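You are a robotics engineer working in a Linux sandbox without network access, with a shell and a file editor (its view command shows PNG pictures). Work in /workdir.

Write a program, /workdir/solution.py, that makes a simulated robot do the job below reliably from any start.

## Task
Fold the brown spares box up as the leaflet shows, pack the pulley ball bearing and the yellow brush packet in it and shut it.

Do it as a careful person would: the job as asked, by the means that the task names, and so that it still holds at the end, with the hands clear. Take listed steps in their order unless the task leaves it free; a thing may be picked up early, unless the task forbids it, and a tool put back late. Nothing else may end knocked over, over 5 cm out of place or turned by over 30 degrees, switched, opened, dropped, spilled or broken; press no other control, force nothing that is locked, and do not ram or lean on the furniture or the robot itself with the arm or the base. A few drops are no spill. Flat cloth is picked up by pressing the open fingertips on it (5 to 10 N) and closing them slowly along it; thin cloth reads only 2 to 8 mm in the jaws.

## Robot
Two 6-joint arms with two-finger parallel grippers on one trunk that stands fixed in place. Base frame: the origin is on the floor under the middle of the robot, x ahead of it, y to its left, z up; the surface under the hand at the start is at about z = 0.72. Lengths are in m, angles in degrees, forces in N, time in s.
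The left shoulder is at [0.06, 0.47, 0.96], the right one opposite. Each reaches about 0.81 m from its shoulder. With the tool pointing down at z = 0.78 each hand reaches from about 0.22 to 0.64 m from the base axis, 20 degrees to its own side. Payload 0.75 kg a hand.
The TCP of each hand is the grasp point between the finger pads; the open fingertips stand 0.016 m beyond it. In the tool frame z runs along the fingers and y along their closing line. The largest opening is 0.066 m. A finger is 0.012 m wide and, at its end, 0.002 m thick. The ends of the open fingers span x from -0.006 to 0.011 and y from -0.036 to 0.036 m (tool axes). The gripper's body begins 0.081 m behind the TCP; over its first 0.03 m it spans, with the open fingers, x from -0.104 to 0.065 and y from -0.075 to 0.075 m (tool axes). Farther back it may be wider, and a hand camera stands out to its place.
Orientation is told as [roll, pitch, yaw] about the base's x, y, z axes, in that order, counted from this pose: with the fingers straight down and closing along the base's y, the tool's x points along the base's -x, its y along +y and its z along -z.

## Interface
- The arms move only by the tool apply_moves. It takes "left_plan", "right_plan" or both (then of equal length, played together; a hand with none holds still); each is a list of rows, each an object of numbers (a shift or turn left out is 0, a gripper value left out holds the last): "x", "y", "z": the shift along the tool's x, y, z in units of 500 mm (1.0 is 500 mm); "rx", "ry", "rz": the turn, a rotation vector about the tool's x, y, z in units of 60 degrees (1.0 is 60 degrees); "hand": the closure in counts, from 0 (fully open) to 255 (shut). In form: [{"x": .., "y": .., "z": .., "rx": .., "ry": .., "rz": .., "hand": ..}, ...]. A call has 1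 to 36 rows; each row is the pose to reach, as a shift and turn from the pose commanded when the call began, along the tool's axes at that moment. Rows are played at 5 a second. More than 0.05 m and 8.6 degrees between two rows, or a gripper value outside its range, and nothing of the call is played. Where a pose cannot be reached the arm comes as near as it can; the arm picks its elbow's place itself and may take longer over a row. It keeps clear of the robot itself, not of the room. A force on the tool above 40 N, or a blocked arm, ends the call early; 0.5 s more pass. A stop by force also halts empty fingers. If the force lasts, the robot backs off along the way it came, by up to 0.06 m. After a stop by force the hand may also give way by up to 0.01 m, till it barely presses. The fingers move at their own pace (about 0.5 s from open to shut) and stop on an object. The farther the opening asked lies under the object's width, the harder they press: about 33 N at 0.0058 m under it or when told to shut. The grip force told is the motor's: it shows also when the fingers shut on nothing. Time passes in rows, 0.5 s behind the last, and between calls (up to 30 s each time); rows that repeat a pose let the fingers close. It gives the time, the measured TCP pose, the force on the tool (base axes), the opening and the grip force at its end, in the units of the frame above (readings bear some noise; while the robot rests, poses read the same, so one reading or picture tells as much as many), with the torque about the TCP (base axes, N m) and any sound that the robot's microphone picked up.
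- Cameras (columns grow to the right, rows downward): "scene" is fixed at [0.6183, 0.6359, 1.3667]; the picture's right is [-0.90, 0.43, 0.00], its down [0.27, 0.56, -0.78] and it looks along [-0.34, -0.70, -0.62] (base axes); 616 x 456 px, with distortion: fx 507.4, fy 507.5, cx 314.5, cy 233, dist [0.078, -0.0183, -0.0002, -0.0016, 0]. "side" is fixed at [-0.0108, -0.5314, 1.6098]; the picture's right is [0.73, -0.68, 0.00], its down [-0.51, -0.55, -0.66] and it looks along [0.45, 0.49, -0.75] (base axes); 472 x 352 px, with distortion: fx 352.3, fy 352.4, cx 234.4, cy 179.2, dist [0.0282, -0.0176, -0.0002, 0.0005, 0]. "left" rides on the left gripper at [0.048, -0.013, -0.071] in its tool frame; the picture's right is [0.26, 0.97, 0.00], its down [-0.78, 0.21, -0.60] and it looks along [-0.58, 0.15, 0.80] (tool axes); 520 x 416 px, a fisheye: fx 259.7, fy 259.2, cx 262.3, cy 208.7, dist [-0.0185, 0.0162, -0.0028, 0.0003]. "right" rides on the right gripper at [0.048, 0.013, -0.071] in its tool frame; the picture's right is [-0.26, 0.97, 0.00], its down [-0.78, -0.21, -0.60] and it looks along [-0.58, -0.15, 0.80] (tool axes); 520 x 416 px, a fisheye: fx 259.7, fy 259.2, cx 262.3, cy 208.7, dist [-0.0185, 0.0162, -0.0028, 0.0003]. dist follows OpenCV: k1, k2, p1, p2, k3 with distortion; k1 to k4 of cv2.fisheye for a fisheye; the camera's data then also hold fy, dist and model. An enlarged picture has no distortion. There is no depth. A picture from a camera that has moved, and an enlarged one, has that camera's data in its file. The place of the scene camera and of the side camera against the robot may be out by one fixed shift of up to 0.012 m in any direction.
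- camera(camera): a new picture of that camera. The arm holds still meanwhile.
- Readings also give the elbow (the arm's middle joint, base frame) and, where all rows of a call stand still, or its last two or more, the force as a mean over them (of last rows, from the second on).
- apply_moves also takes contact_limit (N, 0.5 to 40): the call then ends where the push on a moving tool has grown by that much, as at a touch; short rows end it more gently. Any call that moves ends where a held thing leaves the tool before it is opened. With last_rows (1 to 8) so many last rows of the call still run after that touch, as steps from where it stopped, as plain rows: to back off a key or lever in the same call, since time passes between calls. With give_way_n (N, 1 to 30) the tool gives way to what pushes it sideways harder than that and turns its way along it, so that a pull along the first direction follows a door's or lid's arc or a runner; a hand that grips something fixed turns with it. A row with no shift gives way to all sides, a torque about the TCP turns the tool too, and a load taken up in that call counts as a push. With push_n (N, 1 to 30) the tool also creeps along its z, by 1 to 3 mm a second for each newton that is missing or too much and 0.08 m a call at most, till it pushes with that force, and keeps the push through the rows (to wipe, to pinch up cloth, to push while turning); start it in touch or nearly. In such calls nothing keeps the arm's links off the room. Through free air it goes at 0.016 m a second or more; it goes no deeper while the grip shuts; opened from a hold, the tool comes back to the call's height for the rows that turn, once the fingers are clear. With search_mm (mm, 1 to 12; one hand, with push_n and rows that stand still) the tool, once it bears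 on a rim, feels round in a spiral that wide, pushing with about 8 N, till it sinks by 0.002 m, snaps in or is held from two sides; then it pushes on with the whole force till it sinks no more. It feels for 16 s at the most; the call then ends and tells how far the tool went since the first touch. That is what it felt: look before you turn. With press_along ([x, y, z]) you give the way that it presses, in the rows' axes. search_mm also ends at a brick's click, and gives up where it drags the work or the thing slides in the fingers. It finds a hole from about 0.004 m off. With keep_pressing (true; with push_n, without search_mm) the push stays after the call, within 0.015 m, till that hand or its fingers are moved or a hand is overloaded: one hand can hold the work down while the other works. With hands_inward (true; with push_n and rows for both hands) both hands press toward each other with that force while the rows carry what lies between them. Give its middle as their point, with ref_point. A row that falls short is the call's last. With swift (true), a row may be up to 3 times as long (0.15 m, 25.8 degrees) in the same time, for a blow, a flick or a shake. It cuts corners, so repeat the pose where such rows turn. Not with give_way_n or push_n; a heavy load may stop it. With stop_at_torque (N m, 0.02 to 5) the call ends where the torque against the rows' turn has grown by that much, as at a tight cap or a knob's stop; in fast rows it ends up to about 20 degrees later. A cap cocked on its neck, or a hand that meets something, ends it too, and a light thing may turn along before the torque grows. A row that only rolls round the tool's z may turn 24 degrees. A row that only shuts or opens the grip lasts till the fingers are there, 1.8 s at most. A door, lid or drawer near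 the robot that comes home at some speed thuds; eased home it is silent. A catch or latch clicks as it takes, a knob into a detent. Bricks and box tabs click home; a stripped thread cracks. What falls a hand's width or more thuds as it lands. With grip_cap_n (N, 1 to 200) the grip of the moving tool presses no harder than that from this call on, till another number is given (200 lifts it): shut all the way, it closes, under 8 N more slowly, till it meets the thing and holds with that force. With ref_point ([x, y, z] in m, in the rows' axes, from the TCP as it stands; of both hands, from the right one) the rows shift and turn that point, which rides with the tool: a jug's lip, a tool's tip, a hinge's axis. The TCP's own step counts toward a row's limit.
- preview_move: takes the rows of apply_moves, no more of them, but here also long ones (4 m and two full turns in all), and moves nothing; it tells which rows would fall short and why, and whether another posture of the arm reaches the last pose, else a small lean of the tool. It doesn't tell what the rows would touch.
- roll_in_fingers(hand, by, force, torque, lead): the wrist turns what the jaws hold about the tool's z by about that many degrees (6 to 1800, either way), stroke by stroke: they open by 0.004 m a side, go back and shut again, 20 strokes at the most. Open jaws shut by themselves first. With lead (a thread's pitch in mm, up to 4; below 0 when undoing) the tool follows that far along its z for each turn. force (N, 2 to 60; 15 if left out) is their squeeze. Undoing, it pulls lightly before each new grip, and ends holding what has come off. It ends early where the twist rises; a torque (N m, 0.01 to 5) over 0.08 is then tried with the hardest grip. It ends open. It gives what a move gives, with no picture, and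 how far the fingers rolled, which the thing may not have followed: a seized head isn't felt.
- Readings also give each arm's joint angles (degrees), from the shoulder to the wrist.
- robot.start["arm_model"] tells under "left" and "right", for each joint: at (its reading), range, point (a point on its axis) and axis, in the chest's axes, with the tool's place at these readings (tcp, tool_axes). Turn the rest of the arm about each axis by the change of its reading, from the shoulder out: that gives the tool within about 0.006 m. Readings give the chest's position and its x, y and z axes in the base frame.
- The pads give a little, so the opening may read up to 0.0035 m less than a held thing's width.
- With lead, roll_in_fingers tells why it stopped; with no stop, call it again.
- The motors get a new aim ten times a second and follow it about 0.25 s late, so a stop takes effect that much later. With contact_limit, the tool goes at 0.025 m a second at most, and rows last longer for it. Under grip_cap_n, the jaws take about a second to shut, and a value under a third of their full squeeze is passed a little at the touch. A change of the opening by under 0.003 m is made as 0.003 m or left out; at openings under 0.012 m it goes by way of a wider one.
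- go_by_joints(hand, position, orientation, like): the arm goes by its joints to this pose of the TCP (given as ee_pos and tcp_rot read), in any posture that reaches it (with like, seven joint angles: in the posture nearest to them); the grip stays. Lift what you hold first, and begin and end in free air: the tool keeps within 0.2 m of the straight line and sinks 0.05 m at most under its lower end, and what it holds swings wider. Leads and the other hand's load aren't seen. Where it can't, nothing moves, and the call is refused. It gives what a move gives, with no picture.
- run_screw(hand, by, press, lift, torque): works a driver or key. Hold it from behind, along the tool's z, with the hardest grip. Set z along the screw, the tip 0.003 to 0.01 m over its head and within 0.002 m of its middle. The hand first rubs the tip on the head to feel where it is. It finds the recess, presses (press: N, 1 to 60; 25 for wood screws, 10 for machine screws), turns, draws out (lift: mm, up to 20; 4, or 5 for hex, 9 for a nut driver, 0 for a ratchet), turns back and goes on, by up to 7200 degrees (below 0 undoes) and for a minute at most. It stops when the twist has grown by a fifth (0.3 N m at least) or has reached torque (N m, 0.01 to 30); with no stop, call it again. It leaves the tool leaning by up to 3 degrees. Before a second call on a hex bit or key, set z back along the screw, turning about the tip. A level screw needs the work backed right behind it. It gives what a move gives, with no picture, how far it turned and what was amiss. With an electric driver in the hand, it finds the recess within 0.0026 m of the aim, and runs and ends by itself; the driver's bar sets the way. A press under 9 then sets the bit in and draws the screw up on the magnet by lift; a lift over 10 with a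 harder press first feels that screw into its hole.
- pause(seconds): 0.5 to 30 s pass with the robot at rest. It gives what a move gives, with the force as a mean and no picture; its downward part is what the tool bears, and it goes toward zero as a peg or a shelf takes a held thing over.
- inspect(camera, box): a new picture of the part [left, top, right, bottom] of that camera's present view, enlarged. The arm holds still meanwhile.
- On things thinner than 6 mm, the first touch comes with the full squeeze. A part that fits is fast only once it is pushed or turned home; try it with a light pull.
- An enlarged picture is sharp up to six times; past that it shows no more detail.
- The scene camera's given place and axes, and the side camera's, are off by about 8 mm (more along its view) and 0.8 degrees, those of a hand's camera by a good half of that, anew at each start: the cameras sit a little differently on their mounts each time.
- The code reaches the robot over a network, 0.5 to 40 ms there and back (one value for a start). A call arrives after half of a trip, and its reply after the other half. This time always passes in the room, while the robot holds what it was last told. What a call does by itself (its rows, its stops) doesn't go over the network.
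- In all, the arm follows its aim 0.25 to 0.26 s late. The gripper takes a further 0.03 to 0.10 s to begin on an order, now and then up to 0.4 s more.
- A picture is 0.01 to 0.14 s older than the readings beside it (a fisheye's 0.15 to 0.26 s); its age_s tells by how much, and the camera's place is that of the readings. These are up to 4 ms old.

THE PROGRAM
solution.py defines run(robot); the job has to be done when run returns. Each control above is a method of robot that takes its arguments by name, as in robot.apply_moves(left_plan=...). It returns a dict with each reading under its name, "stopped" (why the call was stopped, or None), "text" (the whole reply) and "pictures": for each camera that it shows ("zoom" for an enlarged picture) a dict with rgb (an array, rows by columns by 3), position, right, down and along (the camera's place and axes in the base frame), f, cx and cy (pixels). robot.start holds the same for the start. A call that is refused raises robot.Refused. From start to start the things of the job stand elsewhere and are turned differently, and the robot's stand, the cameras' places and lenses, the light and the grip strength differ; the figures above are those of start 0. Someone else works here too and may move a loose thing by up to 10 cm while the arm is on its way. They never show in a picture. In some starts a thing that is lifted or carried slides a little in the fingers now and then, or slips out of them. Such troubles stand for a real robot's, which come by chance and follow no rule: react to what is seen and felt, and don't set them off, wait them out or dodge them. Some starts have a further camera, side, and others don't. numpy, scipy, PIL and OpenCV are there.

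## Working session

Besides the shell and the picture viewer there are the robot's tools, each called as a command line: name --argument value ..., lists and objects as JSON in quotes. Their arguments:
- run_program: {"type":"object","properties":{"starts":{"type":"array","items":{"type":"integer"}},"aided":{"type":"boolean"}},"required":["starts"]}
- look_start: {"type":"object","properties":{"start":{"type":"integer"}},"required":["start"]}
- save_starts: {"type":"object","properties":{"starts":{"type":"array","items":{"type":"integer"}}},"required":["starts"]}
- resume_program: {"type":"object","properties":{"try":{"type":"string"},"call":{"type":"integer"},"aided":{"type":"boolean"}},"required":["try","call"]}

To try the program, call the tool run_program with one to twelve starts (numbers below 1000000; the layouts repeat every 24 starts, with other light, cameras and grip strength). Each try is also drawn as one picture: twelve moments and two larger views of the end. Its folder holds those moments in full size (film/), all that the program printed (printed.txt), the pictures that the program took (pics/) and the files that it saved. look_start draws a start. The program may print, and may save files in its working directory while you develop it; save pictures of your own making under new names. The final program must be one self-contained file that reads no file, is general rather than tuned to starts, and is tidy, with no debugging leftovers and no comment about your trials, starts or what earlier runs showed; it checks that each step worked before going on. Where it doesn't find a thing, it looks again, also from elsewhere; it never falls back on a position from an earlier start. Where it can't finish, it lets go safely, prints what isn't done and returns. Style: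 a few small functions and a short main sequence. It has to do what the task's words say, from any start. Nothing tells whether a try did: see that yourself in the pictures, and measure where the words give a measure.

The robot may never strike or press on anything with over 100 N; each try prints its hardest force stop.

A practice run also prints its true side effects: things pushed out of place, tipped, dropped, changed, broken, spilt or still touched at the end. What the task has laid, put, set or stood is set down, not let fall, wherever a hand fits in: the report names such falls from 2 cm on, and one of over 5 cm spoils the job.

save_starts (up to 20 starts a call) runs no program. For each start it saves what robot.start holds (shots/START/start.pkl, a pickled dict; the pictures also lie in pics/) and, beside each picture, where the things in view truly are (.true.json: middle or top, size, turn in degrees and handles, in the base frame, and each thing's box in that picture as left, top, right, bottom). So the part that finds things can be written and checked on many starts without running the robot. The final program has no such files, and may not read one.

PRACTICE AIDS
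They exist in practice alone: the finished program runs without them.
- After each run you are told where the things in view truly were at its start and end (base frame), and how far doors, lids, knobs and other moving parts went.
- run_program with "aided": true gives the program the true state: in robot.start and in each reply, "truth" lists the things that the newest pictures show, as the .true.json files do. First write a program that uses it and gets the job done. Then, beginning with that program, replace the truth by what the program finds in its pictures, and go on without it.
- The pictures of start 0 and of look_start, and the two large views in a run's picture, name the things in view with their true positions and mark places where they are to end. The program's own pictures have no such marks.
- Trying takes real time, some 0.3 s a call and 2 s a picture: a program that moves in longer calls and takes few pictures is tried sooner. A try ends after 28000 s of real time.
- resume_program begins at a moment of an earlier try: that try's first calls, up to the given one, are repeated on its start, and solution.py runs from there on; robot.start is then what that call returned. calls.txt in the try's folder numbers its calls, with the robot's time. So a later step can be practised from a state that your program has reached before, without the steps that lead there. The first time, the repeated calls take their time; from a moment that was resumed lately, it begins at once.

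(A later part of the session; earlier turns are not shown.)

View /tmp/m.png

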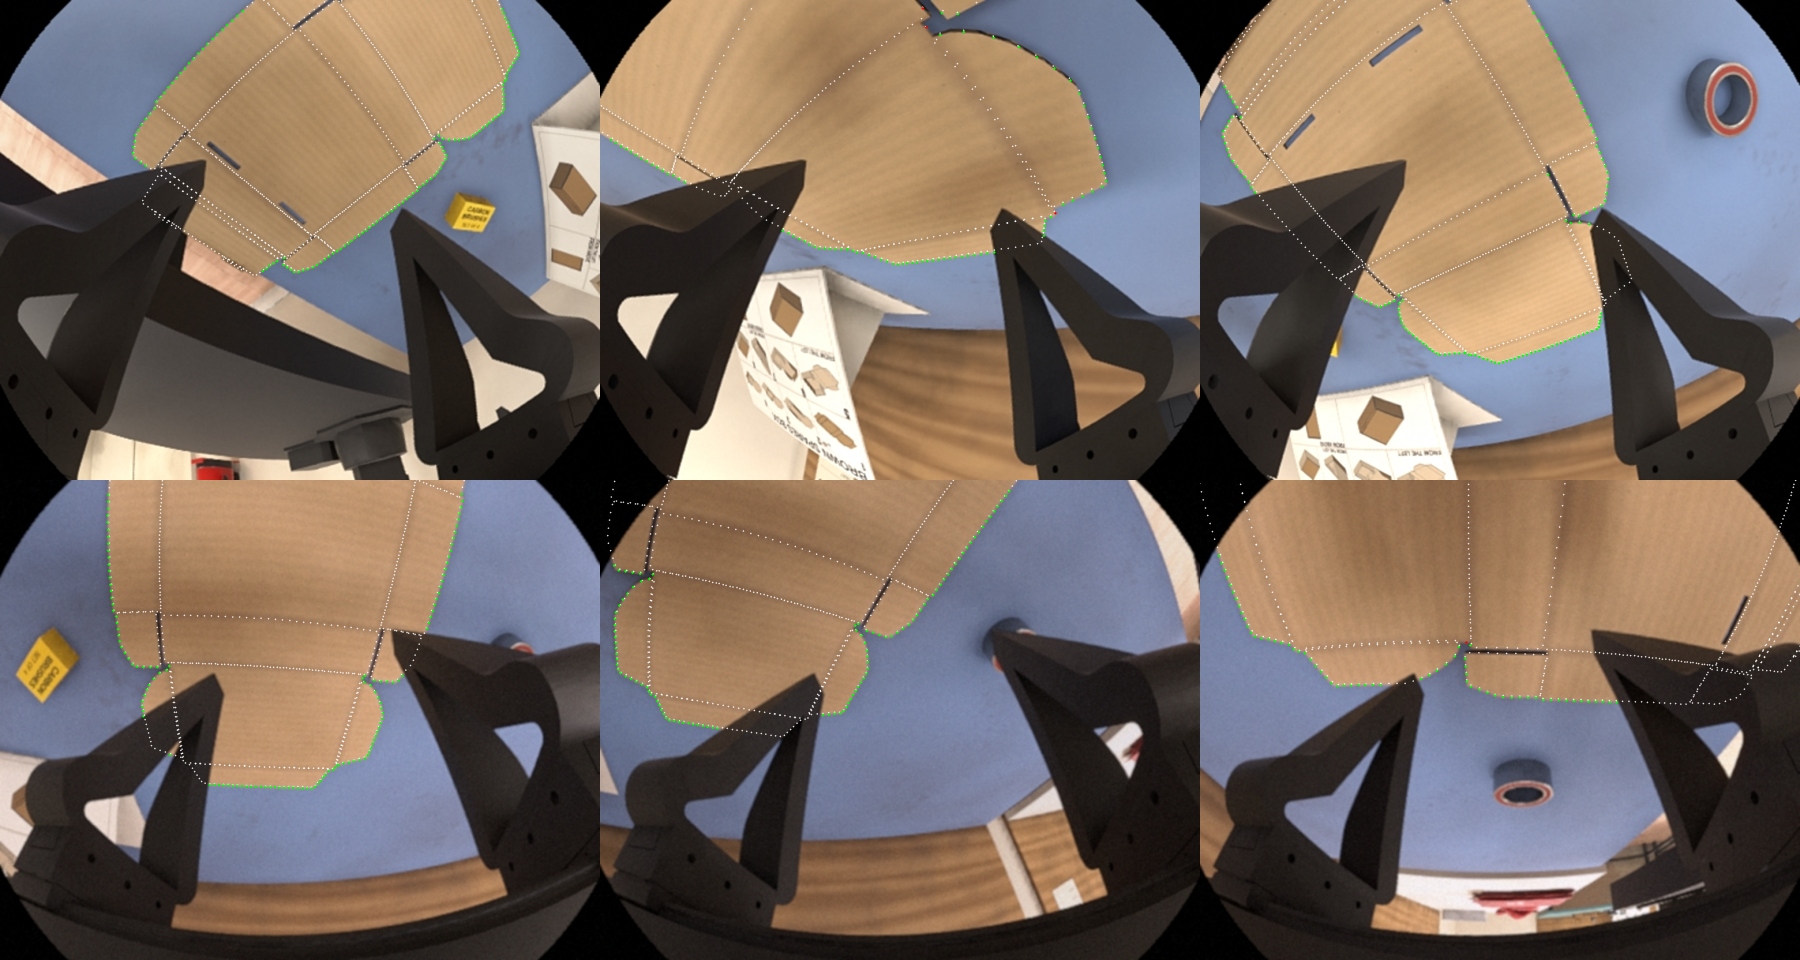

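```bash
cd /workdir; ls; cat build.sh; wc -l dev/*
```

```text
build.sh
dev
mont.py
pics
runs
shots
solution.py
start0
#!/bin/bash
# usage: build.sh exp.py
cd /workdir; cat dev/core.py dev/bot.py "$@" > solution.py
cat >> solution.py <<'F'
def run(robot):
    import contextlib, traceback
    with open('log.txt','w') as f, contextlib.redirect_stdout(f):
        b=Bot(robot)
        try: main(b)
        except Exception: traceback.print_exc(file=f)
        b.save()
F
  123 dev/bot.py
   73 dev/core.py
   28 dev/e1.py
    7 dev/e2.py
   22 dev/e3.py
   13 dev/kin0.pkl
   10 dev/off.py
  105 dev/vision.py
  381 total
```

```bash
cd /workdir; cat dev/core.py dev/bot.py dev/vision.py dev/off.py
```

```text
import numpy as np, cv2, time, pickle, json
from scipy.spatial.transform import Rotation as Rot
from scipy.optimize import least_squares

DOWN = np.diag([-1.0, 1.0, -1.0])
def unit(v):
    v = np.asarray(v, float); return v / np.linalg.norm(v)
def pose(p=(0,0,0), R=np.eye(3)):
    T = np.eye(4); T[:3,:3] = R; T[:3,3] = p; return T
def inv(T):
    return pose(-T[:3,:3].T @ T[:3,3], T[:3,:3].T)
def apply(T, P):
    return np.asarray(P, float) @ T[:3,:3].T + T[:3,3]
def rot(axis, deg):
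    return cv2.Rodrigues(np.asarray(axis, float) * np.radians(deg))[0]
def rotvec(R):
    return Rot.from_matrix(R).as_rotvec()
def about(point, axis, deg):
    R = rot(axis, deg); return pose(np.asarray(point) - R @ point, R)
def from_rpy(rpy):
    return Rot.from_euler('xyz', rpy, degrees=True).as_matrix() @ DOWN
def to_rpy(R):
    return Rot.from_matrix(R @ DOWN).as_euler('xyz', degrees=True)
X, Y, Z = np.eye(3)
J6 = [0,1,3,4,5,6]
class Kin:
    def __init__(s, start, hand):
        m = start['arm_model'][hand]
        C = pose(start['chest position'], np.array(start['chest axes']).T)
        s.at = np.array(m['at'])[J6]; s.range = np.array(m['range'])[J6]
        s.point = apply(C, np.array(m['point'])[J6])
        s.axis = np.array([unit(a) for a in np.array(m['axis'])[J6] @ C[:3,:3].T])
        U,_,V = np.linalg.svd(np.array(m['tool_axes']).T)
        s.tool = C @ pose(m['tcp'], U @ V)
    def chain(s, q):
        T = np.eye(4); pts=[]; axes=[]
        for p,a,d in zip(s.point, s.axis, q - s.at):
            pts.append(apply(T,p)); axes.append(T[:3,:3] @ a)
            T = T @ about(p,a,d)
        return T @ s.tool, np.array(pts), np.array(axes)
    def fk(s,q): return s.chain(np.asarray(q))[0]
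    def jac(s,q):
        T,p,a = s.chain(q)
        return T, np.vstack([np.cross(a, T[:3,3]-p).T, a.T])
    def ik(s, T, q0, n=40):
        q = np.array(q0, float); W = np.array([1,1,1,.2,.2,.2])
        for i in range(n):
            F,J = s.jac(q)
            e = np.r_[T[:3,3]-F[:3,3], rotvec(T[:3,:3] @ F[:3,:3].T)] * W
            if np.linalg.norm(e) < 2e-5: break
            J = J * W[:,None]
            d = np.degrees(np.linalg.solve(J.T@J + 1e-5*np.eye(6), J.T@e))
            q = np.clip(q + d*min(1, 20/np.abs(d).max()), s.range[:,0], s.range[:,1])
        return q, np.linalg.norm(e)

def cam_pose(p):
    U,_,V = np.linalg.svd(np.array([p['right'],p['down'],p['along']]).T)
    return pose(p['position'], U@V)
def project(p, P, T=None):
    T = cam_pose(p) if T is None else T
    c = apply(inv(T), P); f=p['f']; fy=p.get('fy',f)
    if p.get('model')=='fisheye':
        r = np.hypot(c[...,0],c[...,1])+1e-12; t=np.arctan2(r,c[...,2]); k=p['dist']
        d = t*(1+k[0]*t**2+k[1]*t**4+k[2]*t**6+k[3]*t**8)/r
        x,y = c[...,0]*d, c[...,1]*d
    else:
        z=np.maximum(c[...,2],1e-3); x,y=c[...,0]/z,c[...,1]/z
        if 'dist' in p:
            k1,k2,p1,p2,k3=p['dist']; r2=np.minimum(x*x+y*y,2); g=1+k1*r2+k2*r2**2+k3*r2**3
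            x,y = x*g+2*p1*x*y+p2*(r2+2*x*x), y*g+p1*(r2+2*y*y)+2*p2*x*y
    return np.stack([f*x+p['cx'], fy*y+p['cy']],-1)
def load_pic(path):
    p=json.load(open(path.replace('.png','.json'))); p['rgb']=cv2.imread(path)[...,::-1].copy(); return p
HANDS=('left','right')
def between(A,B,t):
    return pose(A[:3,3]+(B[:3,3]-A[:3,3])*t, cv2.Rodrigues(rotvec(B[:3,:3]@A[:3,:3].T)*t)[0]@A[:3,:3])
def counts(opening): return float(np.clip(255*(1-opening/0.066),0,255))
class Bot:
    def __init__(s, robot):
        s.r=robot; s.kin={h:Kin(robot.start,h) for h in HANDS} if 'arm_model' in robot.start else pickle.load(open('/workdir/dev/kin.pkl','rb'))
        s.cmd={}; s.log=[]; s.truth={}; s.npic=0; s.pics=[]
        s.take(robot.start)
        s.cmd={h:s.read[h].copy() for h in HANDS}
        s.goal={h:s.read[h].copy() for h in HANDS}; s.qg=dict(s.q); s.sgn={h:np.zeros(6) for h in HANDS}; s.force={h:np.zeros(3) for h in HANDS}; s.tip={h:np.array([0.002,0,0.016]) for h in HANDS}
    FR=np.array([0.1,0.7,0.42,0.15,0.22,0.18])
    def sag(s,h,q):
        T,p,a=s.kin[h].chain(q); arm=lambda j,c: np.cross(c-p[j],-Z)@a[j]
        return np.array([0,2.3*arm(1,p[4]),1.85*arm(2,p[4]),0,0,0])
    KP=np.array([45,265,227,50,90,10.])
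    def ff(s,h,path,F=None):
        out=[]; F0=s.force[h]; F=F0*0 if F is None else np.asarray(F,float); s.force[h]=F
        for i,T in enumerate(path):
            q,e=s.kin[h].ik(T,s.qg[h])
            if e>4e-3: raise Exception('UNREACH %s %s %s %s'%(h,T[:3,3].round(3),q.round(0),round(e,4)))
            s.sgn[h]=np.clip(s.sgn[h]+(q-s.qg[h])/0.12,-1,1); s.qg[h]=q
            f=F0+(F-F0)*(i+1)/len(path); J=s.kin[h].jac(q)[1]
            dq=np.degrees(J.T@np.r_[f,np.cross(T[:3,:3]@s.tip[h],f)]/s.KP)
            out.append(s.kin[h].fk(q-s.sag(h,q)+s.FR*s.sgn[h]+dq))
        s.goal[h]=path[-1].copy()
        return out
    def go(s,step=0.02,turn=5.5,grip={},hold=0,kw={},F={},n=1,**tg):
        r=s.rows(grip=grip,hold=hold,kw=kw,**{h:s.ff(h,s.line(s.goal[h],T if isinstance(T,list) else [T],step,turn,n),F.get(h)) for h,T in tg.items()})
        if r['stopped']:
            for h in tg: s.cmd[h]=s.read[h].copy(); s.goal[h]=s.read[h].copy(); s.qg[h]=s.q[h]
        return r
    def take(s,r):
        if 'truth' in r:
            for t in r['truth']: s.truth[t['name'].replace('brown spares box ','')]=t
        if 'left_ee_pos' not in r: return r
        s.last=r
        s.read={h:pose(r[h+'_ee_pos'],from_rpy(r[h+'_tcp_rot'])) for h in HANDS}
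        s.q={h:np.array(r[h+'_joint angles'])[J6] for h in HANDS}
        s.log.append(dict({k:v for k,v in r.items() if k not in('pictures',)},cmd={h:T.copy() for h,T in s.cmd.items()},qg=dict(getattr(s,'qg',{})),sgn=dict(getattr(s,'sgn',{}))))
        if r.get('stopped'): raise Exception(r['stopped'])
        for k in r:
            if 'sound' in k or 'short' in k or 'hear' in k: print('  *',k,r[k])
        return r
    def joints(s,h,T,like=None):
        kw={} if like is None else dict(like=[float(v) for v in np.insert(like,2,0)])
        r=s.r.go_by_joints(hand=h,position=[float(v) for v in T[:3,3]],orientation=[float(v) for v in to_rpy(T[:3,:3])],**kw)
        s.cmd[h]=T.copy(); s.goal[h]=T.copy(); s.take(r); s.qg[h]=s.q[h]; return r
    def postures(s,h,T):
        out=[]
        for q4 in (0,90,-90):
            for q5 in (45,-45):
                for q6 in (0,120,-120):
                    q,e=s.kin[h].ik(T,[50,35,85,q4,q5,q6],60)
                    if e<1e-3 and not any(np.abs(q-o).max()<3 for o in out): out.append(q)
        return sorted(out,key=lambda q:max(abs(q[3]),abs(q[5]))+0.3*abs(q[3]))
    def jgo(s,grip={},rate=5.0,**tg):
        paths={}
        for h,T in tg.items():
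            q=s.postures(h,T)[0] if np.ndim(T)==2 else T
            print('jgo',h,q.round(0))
            q0=s.qg[h]; n=1
            while True:
                Q=[q0+(q-q0)*i/n for i in range(n+1)]; P=[s.kin[h].fk(x) for x in Q]
                if all(np.linalg.norm(a[:3,3]-b[:3,3])<0.03 and np.degrees(np.linalg.norm(rotvec(a[:3,:3].T@b[:3,:3])))<rate for a,b in zip(P,P[1:])) and np.abs(q-q0).max()/n<10: break
                n+=1+n//8
            s.sgn[h]=np.clip(s.sgn[h]+(q-q0)/0.12,-1,1); s.qg[h]=q; s.goal[h]=P[-1]
            paths[h]=[s.kin[h].fk(x-s.sag(h,x)+s.FR*s.sgn[h]) for x in Q[1:]]
        return s.rows(grip=grip,**paths)
    def rows(s,grip={},hold=0,kw={},**paths):
        n=max(len(p) for p in paths.values())+hold
        paths={h:list(p)+[p[-1]]*(n-len(p)) for h,p in paths.items()}
        for i in range(0,n,36):
            plans={}
            for h,p in paths.items():
                rows=[]
                for T in p[i:i+36]:
                    D=inv(s.cmd[h])@T
                    row=dict(zip(('x','y','z','rx','ry','rz'),map(float,np.r_[D[:3,3]/0.5,np.degrees(rotvec(D[:3,:3]))/60])))
                    if h in grip: row['hand']=counts(grip[h])
                    rows.append(row)
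                plans[h+'_plan']=rows
            r=s.r.apply_moves(**plans,**kw)
            for h,p in paths.items(): s.cmd[h]=p[i:i+36][-1].copy()
            s.take(r)
            if r['stopped']: break
        return r
    def line(s,A,targets,step=0.02,turn=7,least=1):
        out=[]
        for B in targets:
            n=max(least,int(np.ceil(max(np.linalg.norm(B[:3,3]-A[:3,3])/step,np.degrees(np.linalg.norm(rotvec(B[:3,:3]@A[:3,:3].T)))/turn))))
            out+=[between(A,B,(i+1)/n) for i in range(n)]; A=B
        return out
    def move(s,step=0.02,turn=7,grip={},hold=0,kw={},**tg):
        return s.rows(grip=grip,hold=hold,kw=kw,**{h:s.line(s.cmd[h],T if isinstance(T,list) else [T],step,turn) for h,T in tg.items()})
    def pic(s,cam,box=None,tag=''):
        r=s.r.camera(camera=cam) if box is None else s.r.inspect(camera=cam,box=[int(v) for v in box])
        s.take(r); p=list(r['pictures'].values())[0]
        s.pics.append(dict(p,cam=cam,tag=tag,read={h:T.copy() for h,T in s.read.items()},q=dict(s.q),cmd={h:T.copy() for h,T in s.cmd.items()},truth=dict(s.truth),opening={h:s.last[h+'_opening'] for h in HANDS}))
        return p
    def zoom(s,cam,P,size,tag=''):
        p=s.r.start['pictures'][cam]; c=project(p,P); w=size*p['f']/np.linalg.norm(P-p['position'])/2; H,W=p['rgb'].shape[:2]; h=w*H/W
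        c=np.clip(c,[w,h],[W-w,H-h])
        return s.pic(cam,[c[0]-w,c[1]-h,c[0]+w,c[1]+h],tag)
    def save(s):
        pickle.dump(dict(log=s.log,pics=s.pics,start=s.r.start),open('data.pkl','wb'))
    def boxpose(s):
        b=s.truth['brown spares box']; return pose([*b['centre'][:2],0.72],rot(Z,b['yaw']+90))
    def angles(s):
        return ' '.join('%s=%.0f'%(''.join(w[0] for w in n.split())+n[-1],t['now']) for n,t in s.truth.items() if 'now' in t and abs(t['now'])>=0.5)
    def state(s,h,tag=''):
        r=s.last
        print(tag,h[0],'err',(s.B[:3,:3].T@(s.read[h][:3,3]-s.goal[h][:3,3])*1000).round(1),'F',(s.B[:3,:3].T@r[h+'_force']).round(0),'op',r[h+'_opening'],s.angles(),'box',(apply(inv(s.B),s.truth['brown spares box']['centre'])*1000).round(0),round(s.truth['brown spares box']['yaw']+90-np.degrees(rotvec(s.B[:3,:3])[2])))
def aim(z, y):
    z=unit(z); y=unit(np.asarray(y,float)-np.dot(y,z)*z); return np.array([np.cross(y,z),y,z]).T
def tilted(azim, tilt, spin=0):
    """fingers lean by tilt from straight down, pointing toward azim; spin 0: closing line level, camera underneath"""
    return rot(Z,azim)@rot(Y,-tilt)@rot(Z,spin)@DOWN

def at(B,tip,R,side=0,opening=0.066):
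    """TCP pose that puts a fingertip (side=+-1: that finger; 0: both shut) at tip, in mm in frame B"""
    return B@pose(np.asarray(tip)/1000-R@[0.002,side*opening/2,0.016],R)
np.set_printoptions(suppress=True,linewidth=200)
TABLE=0.72; HALF=0.0015
def sym(pts): return pts+[(u,-v) for u,v in pts[::-1]]
PANELS={ # parent, point on the crease, crease axis, outline (mm, flat)
 'floor':(None,(0,0),X,sym([(-61.5,81.5),(61.5,81.5)])),
 'front':('floor',(-61.5,0),Y,sym([(-100.6,82.9),(-61.5,82.9)])),
 'rim':('front',(-100.6,0),Y,sym([(-107.4,79),(-100.6,79)])),
 'inner':('rim',(-107.4,0),Y,sym([(-144,75.8),(-107.4,78.6)])),
 'back':('floor',(61.5,0),-Y,sym([(61.5,81.5),(100.6,81.5)])),
 'lid':('back',(100.6,0),-Y,sym([(100.6,78.2),(213.5,78.2)])),
 'flap':('lid',(213.5,0),-Y,sym([(213.5,72.7),(244.5,60.8)]))}
for sg,k in((1,'L'),(-1,'R')):
    m=lambda pts:[(u,sg*v) for u,v in pts[::sg]]
    PANELS['side'+k]=('floor',(0,sg*81.5),sg*X,m([(-58.5,81.5),(-58.5,120.6),(58.5,120.6),(58.5,81.5)]))
    PANELS['fear'+k]=('side'+k,(-58.2,0),Y,m([(-108.2,84.8),(-108.2,108.4),(-88.1,118.7),(-58.2,118.7),(-58.2,84.8)]))
    PANELS['bear'+k]=('side'+k,(58.2,0),-Y,m([(58.2,85.3),(58.2,119),(84.3,119),(104.2,109),(104.2,85.3)]))
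    PANELS['wing'+k]=('lid',(0,sg*77),sg*X,m([(106.6,77),(107.8,83.5),(111.8,89.4),(118.7,95.7),(128.7,102.3),(140.8,108.6),(194.9,108.6),(207,77)]))
    PANELS['tab'+k]=('inner',(0,0),Y,m([(-146.8,29.5),(-146.8,60.3),(-144,62.1),(-144,27.5)]))
NAMES=list(PANELS)
TRUTHNAME={'front':'front wall','rim':'wall top','inner':'inner wall','back':'back wall','lid':'lid','flap':'lid flap'}
for k,w in(('L','left'),('R','right')): TRUTHNAME.update({'side'+k:w+' side','fear'+k:w+' front ear','bear'+k:w+' back ear','wing'+k:w+' lid wing'})
def frames(ang):
    out={}
    for n,(parent,p,axis,_) in PANELS.items():
        out[n]=np.eye(4) if parent is None else out[parent]@about([p[0]/1000,p[1]/1000,HALF],axis,ang[n]) if ang.get(n) else out[parent]
    return np.array(list(out.values()))
def outline_samples(spacing=0.005):
    S=[]; sides=[]
    for i,(n,(_,_,_,poly)) in enumerate(PANELS.items()):
        P=np.array(poly)/1000; E=np.roll(P,-1,0)-P; Ln=np.linalg.norm(E,axis=1); E=E/Ln[:,None]; N=np.c_[-E[:,1],E[:,0]]
        sides.append((N,(N*P).sum(1)))
        for p,e,l,nn in zip(P,E,Ln,N):
            k=int(l/spacing)
            S+=[[i,*(p+e*l*(j+0.5)/k),*e,*nn] for j in range(k)]
    return np.array(S),sides
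SAMPLES,SIDES=outline_samples()
def hits(F,eye,P,grow=0.0):
    """per panel: the share of the way from eye to P at which the ray meets it (inf if not)"""
    out=np.full((len(F),len(P)),np.inf)
    for i,(T,(N,d)) in enumerate(zip(F,SIDES)):
        Ti=inv(T); e=apply(Ti,eye); D=apply(Ti,P)-e
        t=(HALF+np.sign(e[2]-HALF)*HALF-e[2])/np.where(np.abs(D[:,2])<1e-9,1e-9,D[:,2])
        ok=(t>0)&((e[:2]+t[:,None]*D[:,:2])@N.T<=d+grow).all(1)
        out[i,ok]=t[ok]
    return out
def cardness(rgb):
    im=rgb.astype('f4'); r,b=im[...,0],im[...,2]
    blue=(b>1.15*r)&(b>50)
    k=np.median(r[blue]/b[blue]) if blue.sum()>200 else 0.7
    return r-k*b
def sample(im,uv):
    return cv2.remap(im,uv[...,0].astype('f4'),uv[...,1].astype('f4'),cv2.INTER_LINEAR,borderValue=0)
def find_edges(pic,C,ang,reach):
    """C: camera pose in the box frame. Returns panel index, local points, normals, found pixels"""
    F=frames(ang); idx=SAMPLES[:,0].astype(int); eye=C[:3,3]; Fi=F[idx]
    tr=lambda L: np.einsum('nij,nj->ni',Fi[:,:3,:3],L)+Fi[:,:3,3]
    loc=np.c_[SAMPLES[:,1:3],np.full(len(idx),HALF)]
    view=eye-tr(loc); dist=np.linalg.norm(view,axis=1); facing=(view*Fi[:,:3,2]).sum(1)/dist
    loc[:,2]+=np.sign(facing)*HALF
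    z=np.zeros((len(idx),1)); P=tr(loc); out=np.c_[SAMPLES[:,5:7],z]
    uv=project(pic,P,C); t=project(pic,tr(loc+1e-4*np.c_[SAMPLES[:,3:5],z]),C)-uv
    n=np.c_[-t[:,1],t[:,0]]/np.linalg.norm(t,axis=1)[:,None]
    o=((project(pic,tr(loc+1e-3*out),C)-uv)*n).sum(1); n*=np.sign(o)[:,None]; o=np.abs(o)+1e-6
    H,W=pic['rgb'].shape[:2]
    ok=(np.abs(facing)>0.15)&(uv>6).all(1)&(uv<[W-6,H-6]).all(1)&(apply(inv(C),P)[:,2]>0.25*dist)
    ok&=hits(F,eye,P,0.001).min(0)>1-0.004/dist
    for px in(1.5,5): ok&=np.isinf(hits(F,eye,tr(loc+1e-3*out*np.minimum(px/o,15)[:,None])).min(0))
    idx,loc,uv,n=idx[ok],loc[ok],uv[ok],n[ok]
    if not len(idx): return idx,loc,n,uv
    s=np.arange(-reach-8,reach+8.1,0.5); line=uv[:,None]+n[:,None]*s[None,:,None]
    if 'card' not in pic: pic['card']=cardness(pic['rgb'])
    c=sample(pic['card'],line); rgb=sample(pic['rgb'].astype('f4'),line)
    from scipy.ndimage import gaussian_filter1d, maximum_filter1d
    g=-gaussian_filter1d(c,1.6,axis=1,order=1)
    blue=(rgb[...,2]>1.08*rgb[...,0])&(rgb[...,2]>35)
    inner=np.roll(c,5,1); outer=np.roll(c,-5,1)
    good=(inner>20)&(outer<0.4*inner)&np.roll(maximum_filter1d(blue,9,axis=1),-9,1)&(np.abs(s)<=reach)&(g>=np.roll(g,1,1))&(g>=np.roll(g,-1,1))&(g>0.05*inner)
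    score=np.where(good,1/(1+np.abs(s)/reach)*g/np.maximum(inner,20),0); j=score.argmax(1); r=np.arange(len(j)); ok=score[r,j]>0
    j=np.clip(j,1,len(s)-2); a,b,d=g[r,j-1],g[r,j],g[r,j+1]
    off=s[j]+0.25*(a-d)/np.minimum(a-2*b+d,-1e-6)
    return idx[ok],loc[ok],n[ok],(uv+n*off[:,None])[ok]
def fit(pic,C0,ang,free={},sig=(0.008,3.0),reaches=(24,14,7,4)):
    names=list(free); x=np.zeros(6+len(names))
    S=np.r_[[sig[0]]*3,[np.radians(sig[1])]*3,[free[n] for n in names]]
    def state(x):
        d=x*S; return pose(C0[:3,3]+d[:3],cv2.Rodrigues(d[3:6])[0]@C0[:3,:3]),dict(ang,**{n:ang.get(n,0)+v for n,v in zip(names,d[6:])})
    for reach in reaches:
        idx,loc,n,uv=find_edges(pic,*state(x),reach)
        def res(x):
            C,a=state(x); F=frames(a)[idx]
            return ((project(pic,np.einsum('nij,nj->ni',F[:,:3,:3],loc)+F[:,:3,3],C)-uv)*n).sum(1)
        for it in range(4):
            r=res(x); J=np.array([(res(x+1e-3*e)-r)/1e-3 for e in np.eye(len(x))]).T
            sc=reach/(3+it*1.5); w=1/(1+(r/sc)**2)**2/(4*sc**2+1)
            A=J.T@(J*w[:,None])+np.eye(len(x)); x=x-np.linalg.solve(A,J.T@(w*r)+x)
    r=res(x); C,a=state(x)
    return dict(C=C,ang=a,n=int((np.abs(r)<1).sum()),tot=len(r),rms=float(np.sqrt(np.mean(np.minimum(r*r,1)))) if len(r) else 1,sd=np.sqrt(np.diag(np.linalg.inv(A)))*S,uv=uv,r=r,idx=idx)
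def overlay(pic,C,ang,f=None,k=2):
    im=cv2.resize(pic['rgb'],None,fx=k,fy=k,interpolation=cv2.INTER_CUBIC); F=frames(ang); idx=SAMPLES[:,0].astype(int)
    P=np.einsum('nij,nj->ni',F[idx,:3,:3],np.c_[SAMPLES[:,1:3],np.full(len(idx),HALF)])+F[idx,:3,3]
    for u in project(pic,P,C): cv2.circle(im,tuple(((u+.5)*k).astype(int).clip(-9999,9999).tolist()),1,(255,255,255),-1)
    if f:
        for u,r in zip(f['uv'],f['r']): cv2.circle(im,tuple(((u+.5)*k).astype(int).tolist()),2,(0,255,0) if abs(r)<1 else (255,0,0),-1)
    return im
def truth_box(tr):
    b=tr['brown spares box']; return pose([*b['centre'][:2],TABLE],rot(Z,b['yaw']+90)),{n:tr[t]['now'] for n,t in TRUTHNAME.items() if t in tr}
import sys,glob,os
for f in ('core','bot','vision'): exec(open(f'/workdir/dev/{f}.py').read())
def load(n=-1):
    d=sorted(glob.glob('/workdir/runs/*'))[n] if n<0 else glob.glob('/workdir/runs/%03d_*'%n)[0]
    return pickle.load(open(d+'/data.pkl','rb'))
def sheet(ims,cols=3,w=600,out='/tmp/m.png'):
    ims=[cv2.resize(i,(w,int(w*i.shape[0]/i.shape[1])),interpolation=cv2.INTER_AREA) for i in ims]; h=max(i.shape[0] for i in ims)
    M=np.zeros((h*((len(ims)+cols-1)//cols),w*cols,3),'u1')
    for k,i in enumerate(ims): M[k//cols*h:k//cols*h+i.shape[0],k%cols*w:k%cols*w+w]=i
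    cv2.imwrite(out,M[...,::-1])
```

```bash
cd /workdir; cat dev/e3.py; ls runs runs/011*; cat runs/011*/log.txt | tail -40; ls start0/pics
```

```text
def main(b):
    B=b.B=b.boxpose(); W=lambda *v: B[:3,:3]@v
    b.joints('left',pose([0.40,0.25,0.95],tilted(0,0)))
    b.joints('right',pose([0.38,-0.15,0.95],tilted(0,0)))
    Rh=tilted(-10,45,-90)
    b.jgo(right=at(B,[130,0,40],Rh),grip={'right':0})
    b.go(right=at(B,[130,0,1],Rh),step=0.008); b.state('right')
    b.go(right=b.goal['right'],F={'right':[0,0,-15]},n=4); b.state('right')
    for tilt,op in((55,0.066),(25,0.066),(45,0.0)):
        print('=====',tilt,op)
        Rw=tilted(180,tilt,-90)     # tool y along push direction
        side=(1 if (Rw@Y)@[1,0,-1]>0 else -1); b.tip['left']=np.array([0.002,side*op/2,0.016])
        du=apply(inv(B),b.truth['brown spares box']['centre'])[0]*1000
        f=lambda u,z: at(B,[u+du,0,z],Rw,side,op)
        b.jgo(left=f(251,30),grip={'left':op})
        b.go(left=f(251,-2),step=0.006); b.state('left')
        for fu in (3,6,8):
            b.go(left=f(245,-2),n=4,F={'left':W(-fu,0,0)}); b.state('left',fu)
        for z in (0,2,4,6,9,12,16):
            b.go(left=f(245,z),step=0.001,F={'left':W(-8,0,0)}); b.state('left',z)
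            if z in(0,6): b.pic('left',[130,90,390,290])
        b.go(left=[f(262,16),f(262,40)],n=4); b.state('left')
runs:
003_start1
004_start1
005_start3
006_start16
007_start10
008_start19
009_start19
010_start2
011_start19

runs/011_start19:
calls.txt
data.pkl
film
film.png
log.txt
pics
printed.txt
solution.py
 l err [ 0.2 -0.1  1.1] F [1. 9. 9.] op 0.0655  box [ 4. -0.  2.] -1
3 l err [ 2.3 -2.2  1.2] F [4. 6. 6.] op 0.0658  box [ 4. -0.  2.] -1
6 l err [-2.1 -2.8  1.2] F [11.  3.  7.] op 0.0658  box [ 4. -0.  2.] -1
8 l err [-2.3 -2.8  1.3] F [11.  8.  7.] op 0.0661  box [ 4. -0.  2.] -1
0 l err [-2.3 -2.5 -0.7] F [10. -6. -9.] op 0.0661  box [ 4. -0.  2.] -1
2 l err [-2.3  0.3 -1.5] F [ 11.  -9. -10.] op 0.0661 lfp=2 box [ 4. -0.  2.] -1
4 l err [-2.7  1.6 -1.9] F [  9. -10. -10.] op 0.0661 lfp=3 box [ 4. -0.  2.] -1
6 l err [-2.7  2.  -2. ] F [ 10. -10. -10.] op 0.0661 lfp=7 box [ 4. -0.  2.] -1
9 l err [-3.6  2.  -1.9] F [  9.  -9. -11.] op 0.0661 lfp=12 box [ 4. -0.  2.] -1
12 l err [-4.7  2.1 -1.4] F [  8. -11. -11.] op 0.0661 lfp=19 box [ 4. -0.  2.] -1
16 l err [-6.9  2.2 -0.4] F [  6. -11. -10.] op 0.0661 lfp=28 box [ 4. -0.  2.] -1
 l err [-0.2  1.7 -2.2] F [-1. -9. -8.] op 0.0661 lfp=8 box [ 4. -0.  2.] -1
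===== 25 0.066
jgo left [ 25.  34. 102.  37.  43. 169.]
 l err [ 0.4 -0.2  1.9] F [ 5. 10.  9.] op 0.0661 lfp=8 box [ 4. -0.  2.] -1
3 l err [ 2.8 -2.5  1.7] F [10. 11. 12.] op 0.0661 lfp=8 box [ 4. -0.  2.] -1
6 l err [-3.2 -1.6  2. ] F [11.  7.  8.] op 0.0661 lfp=8 box [ 4. -0.  2.] -1
8 l err [-3.4 -1.7  1.9] F [14.  8.  6.] op 0.0661 lfp=8 box [ 4. -0.  2.] -1
0 l err [-3.5 -1.3  0.1] F [11. -3. -7.] op 0.0661 lfp=8 box [ 4. -0.  2.] -1
2 l err [-3.3 -1.4 -0.4] F [ 9. -7. -7.] op 0.0661 lfp=11 box [ 4. -0.  2.] -1
4 l err [-3.7 -1.1 -0.2] F [  7. -11.  -8.] op 0.0661 lfp=15 box [ 4. -0.  2.] -1
6 l err [-4.6 -1.2 -0.1] F [ 8. -9. -8.] op 0.0661 lfp=20 box [ 4. -0.  2.] -1
9 l err [-5.7 -0.9  0.7] F [  6. -14. -10.] op 0.0661 lfp=27 box [ 4. -0.  2.] -1
12 l err [-7.8 -0.3  1.4] F [  4. -13.  -9.] op 0.0661 lfp=35 box [ 4. -0.  2.] -1
16 l err [-13.9   4.    1.3] F [  3. -12.  -8.] op 0.0661 lfp=50 box [ 4. -0.  2.] -1
 l err [ 0.3  1.1 -2. ] F [-2. -9. -7.] op 0.0661 lfp=22 box [ 4. -0.  2.] -1
===== 45 0.0
jgo left [  12.   40.  105. -117.  -53.  -45.]
 l err [ 1.7 -1.4  0.5] F [2. 9. 9.] op 0.0 lfp=22 box [ 4. -0.  2.] -1
3 l err [-7.6  1.2  0.4] F [2. 2. 4.] op 0.0 lfp=22 box [ 4. -0.  2.] -1
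6 l err [-7.7  1.1  0.4] F [7. 4. 5.] op 0.0 lfp=22 box [ 4. -0.  2.] -1
8 l err [-7.8  1.1  0.5] F [12.  2.  6.] op 0.0 lfp=23 box [ 4. -0.  2.] -1
0 l err [-8.7  1.   0.8] F [ 9. -5. -6.] op 0.0 lfp=28 box [ 4. -0.  2.] -1
2 l err [-11.8   1.1   3.9] F [  7. -12.  -7.] op 0.0 lfp=39 box [ 4. -0.  2.] -1
4 l err [-13.7   2.7   3.2] F [ 4. -9. -7.] op 0.0 lfp=44 box [ 4. -0.  2.] -1
6 l err [-14.5   3.3   2. ] F [ 5. -6. -7.] op 0.0 lfp=46 box [ 4. -0.  2.] -1
9 l err [-16.    4.4   0.3] F [  3. -11. -10.] op 0.0 lfp=50 box [ 4. -0.  2.] -1
12 l err [-18.5   5.6  -0.1] F [  3. -13. -13.] op 0.0 lfp=56 box [ 4. -0.  2.] -1
16 l err [-20.2   8.2  -1.3] F [  1. -12. -13.] op 0.0 lfp=62 box [ 4. -0.  2.] -1
 l err [-0.7  0.5 -0.7] F [ -0. -10.  -9.] op 0.0 lfp=30 box [ 4. -0.  2.] -1
000_left.json
000_left.png
000_right.json
000_right.png
000_scene.json
000_scene.png
000_side.json
000_side.png
```

View /workdir/start0/pics/000_scene.png

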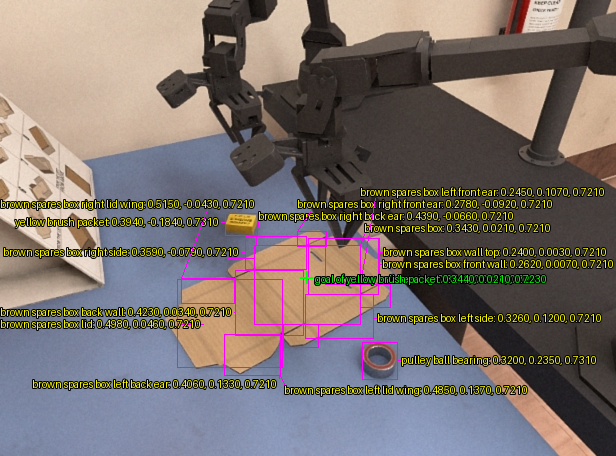

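```bash
cd /workdir; ls pics runs/003*/pics runs/004*/pics runs/005*/pics | head -120; cat shots/0/pics/000_scene.true.json | head -c 5000
```

```text
pics:

runs/003_start1/pics:
000_left.json
000_left.png
000_right.json
000_right.png
000_scene.json
000_scene.png
000_side.json
000_side.png
001_zoom.json
001_zoom.png
002_zoom.json
002_zoom.png
003_zoom.json
003_zoom.png
004_zoom.json
004_zoom.png
005_zoom.json
005_zoom.png

runs/004_start1/pics:
000_left.json
000_left.png
000_right.json
000_right.png
000_scene.json
000_scene.png
000_side.json
000_side.png
008_left.json
008_left.png

runs/005_start3/pics:
000_left.json
000_left.png
000_right.json
000_right.png
000_scene.json
000_scene.png
000_side.json
000_side.png
003_zoom.json
003_zoom.png
004_zoom.json
004_zoom.png
005_zoom.json
005_zoom.png
008_left.json
008_left.png
010_left.json
010_left.png
013_left.json
013_left.png
015_left.json
015_left.png
018_left.json
018_left.png
021_left.json
021_left.png
024_left.json
024_left.png
026_left.json
026_left.png
029_left.json
029_left.png
031_left.json
031_left.png
033_left.json
033_left.png
036_left.json
036_left.png
038_left.json
038_left.png
041_left.json
041_left.png
043_left.json
043_left.png
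045_left.json
045_left.png
049_right.json
049_right.png
051_right.json
051_right.png
054_right.json
054_right.png
057_right.json
057_right.png
059_right.json
059_right.png
062_right.json
062_right.png
064_right.json
064_right.png
067_right.json
067_right.png
069_right.json
069_right.png
072_right.json
072_right.png
074_right.json
074_right.png
077_right.json
077_right.png
079_right.json
079_right.png
082_right.json
082_right.png
084_right.json
084_right.png
087_right.json
087_right.png
119_zoom.json
119_zoom.png
120_left.json
120_left.png
123_zoom.json
123_zoom.png
124_left.json
{"time_s": 0.0, "things": [{"name": "brown spares box", "centre": [0.343, 0.021, 0.721], "size": [0.163, 0.123, 0.003], "yaw": -81.0, "tilt": 0, "foot_top_z": [0.72, 0.723], "box": [254, 245, 360, 324]}, {"name": "pulley ball bearing", "centre": [0.32, 0.235, 0.731], "size": [0.052, 0.052, 0.022], "yaw": -49.0, "tilt": 0, "foot_top_z": [0.72, 0.742], "box": [362, 342, 397, 379]}, {"name": "brown spares box inside", "top": [0.344, 0.021, 0.723], "size": [0.136, 0.086], "yaw": -81.0}, {"name": "yellow brush packet", "centre": [0.394, -0.184, 0.731], "size": [0.056, 0.038, 0.022], "yaw": -34.0, "tilt": 0, "foot_top_z": [0.72, 0.742], "box": [225, 213, 257, 235]}, {"name": "brown spares box right side", "centre": [0.359, -0.079, 0.721], "moves": "turns", "axis": [-0.99, -0.16, 0.0], "pivot": [0.356, -0.06, 0.721], "now": 0.0, "shut_open": [90.0, 0.0], "box": [245, 236, 306, 269]}, {"name": "brown spares box right back ear", "centre": [0.439, -0.066, 0.721], "handles": [[0.454, -0.059, 0.721]], "moves": "turns", "axis": [0.16, -0.99, 0.0], "pivot": [0.417, -0.07, 0.721], "now": 0.0, "shut_open": [90.0, 0.0], "box": [227, 258, 254, 279]}, {"name": "brown spares box left back ear", "centre": [0.406, 0.133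, 0.721], "handles": [[0.423, 0.128, 0.721]], "moves": "turns", "axis": [0.16, -0.99, 0.0], "pivot": [0.383, 0.131, 0.721], "now": 0.0, "shut_open": [90.0, 0.0], "box": [283, 324, 318, 347]}, {"name": "brown spares box right front ear", "centre": [0.278, -0.092, 0.721], "handles": [[0.259, -0.091, 0.721]], "moves": "turns", "axis": [-0.16, 0.99, 0.0], "pivot": [0.302, -0.089, 0.721], "now": -0.0, "shut_open": [90.0, 0.0], "box": [297, 231, 326, 246]}, {"name": "brown spares box left side", "centre": [0.326, 0.12, 0.721], "moves": "turns", "axis": [0.99, 0.16, 0.0], "pivot": [0.329, 0.101, 0.721], "now": 0.0, "shut_open": [90.0, 0.0], "box": [305, 294, 373, 338]}, {"name": "brown spares box right lid wing", "centre": [0.515, -0.043, 0.721], "handles": [[0.525, -0.05, 0.721]], "moves": "turns", "axis": [-0.99, -0.16, 0.0], "pivot": [0.511, -0.029, 0.721], "now": 0.0, "shut_open": [90.0, 0.0], "box": [181, 278, 234, 303]}, {"name": "brown spares box left lid wing", "centre": [0.485, 0.137, 0.721], "handles": [[0.492, 0.147, 0.721]], "moves": "turns", "axis": [0.99, 0.16, 0.0], "pivot": [0.485, 0.122, 0.721], "now": 0.0, "shut_open": [90.0, 0.0], "box": [224, 334, 280, 375]}, {"name": "brown spares box back wall", "centre": [0.423, 0.034, 0.721], "moves": "turns", "axis": [0.16, -0.99, 0.0], "pivot": [0.403, 0.031, 0.721], "now": -0.0, "shut_open": [90.0, 0.0], "box": [235, 270, 303, 335]}, {"name": "brown spares box left front ear", "centre": [0.245, 0.107, 0.721], "handles": [[0.228, 0.096, 0.721]], "moves": "turns", "axis": [-0.16, 0.99, 0.0], "pivot": [0.269, 0.111, 0.721], "now": -0.0, "shut_open": [90.0, 0.0], "box": [360, 284, 390, 307]}, {"name": "brown spares box front wall", "centre": [0.262, 0.007, 0.721], "moves": "turns", "axis": [-0.16, 0.99, 0.0], "pivot": [0.282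, 0.01, 0.721], "now": -0.0, "shut_open": [90.0, 0.0], "box": [308, 238, 378, 294]}, {"name": "brown spares box lid", "centre": [0.498, 0.046, 0.721], "moves": "turns", "axis": [0.16, -0.99, 0.0], "pivot": [0.442, 0.037, 0.721], "now": -0.0, "shut_open": [90.0, 0.0], "box": [177, 279, 282, 367]}, {"name": "brown spares box wall top", "centre": [0.24, 0.003, 0.721], "moves": "turns", "axis": [-0.16, 0.99, 0.0], "pivot": [0.243, 0.004, 0.721], "now": -0.0, "shut_open": [90.0, 0.0], "box": [325, 238, 379, 284]}]}
```

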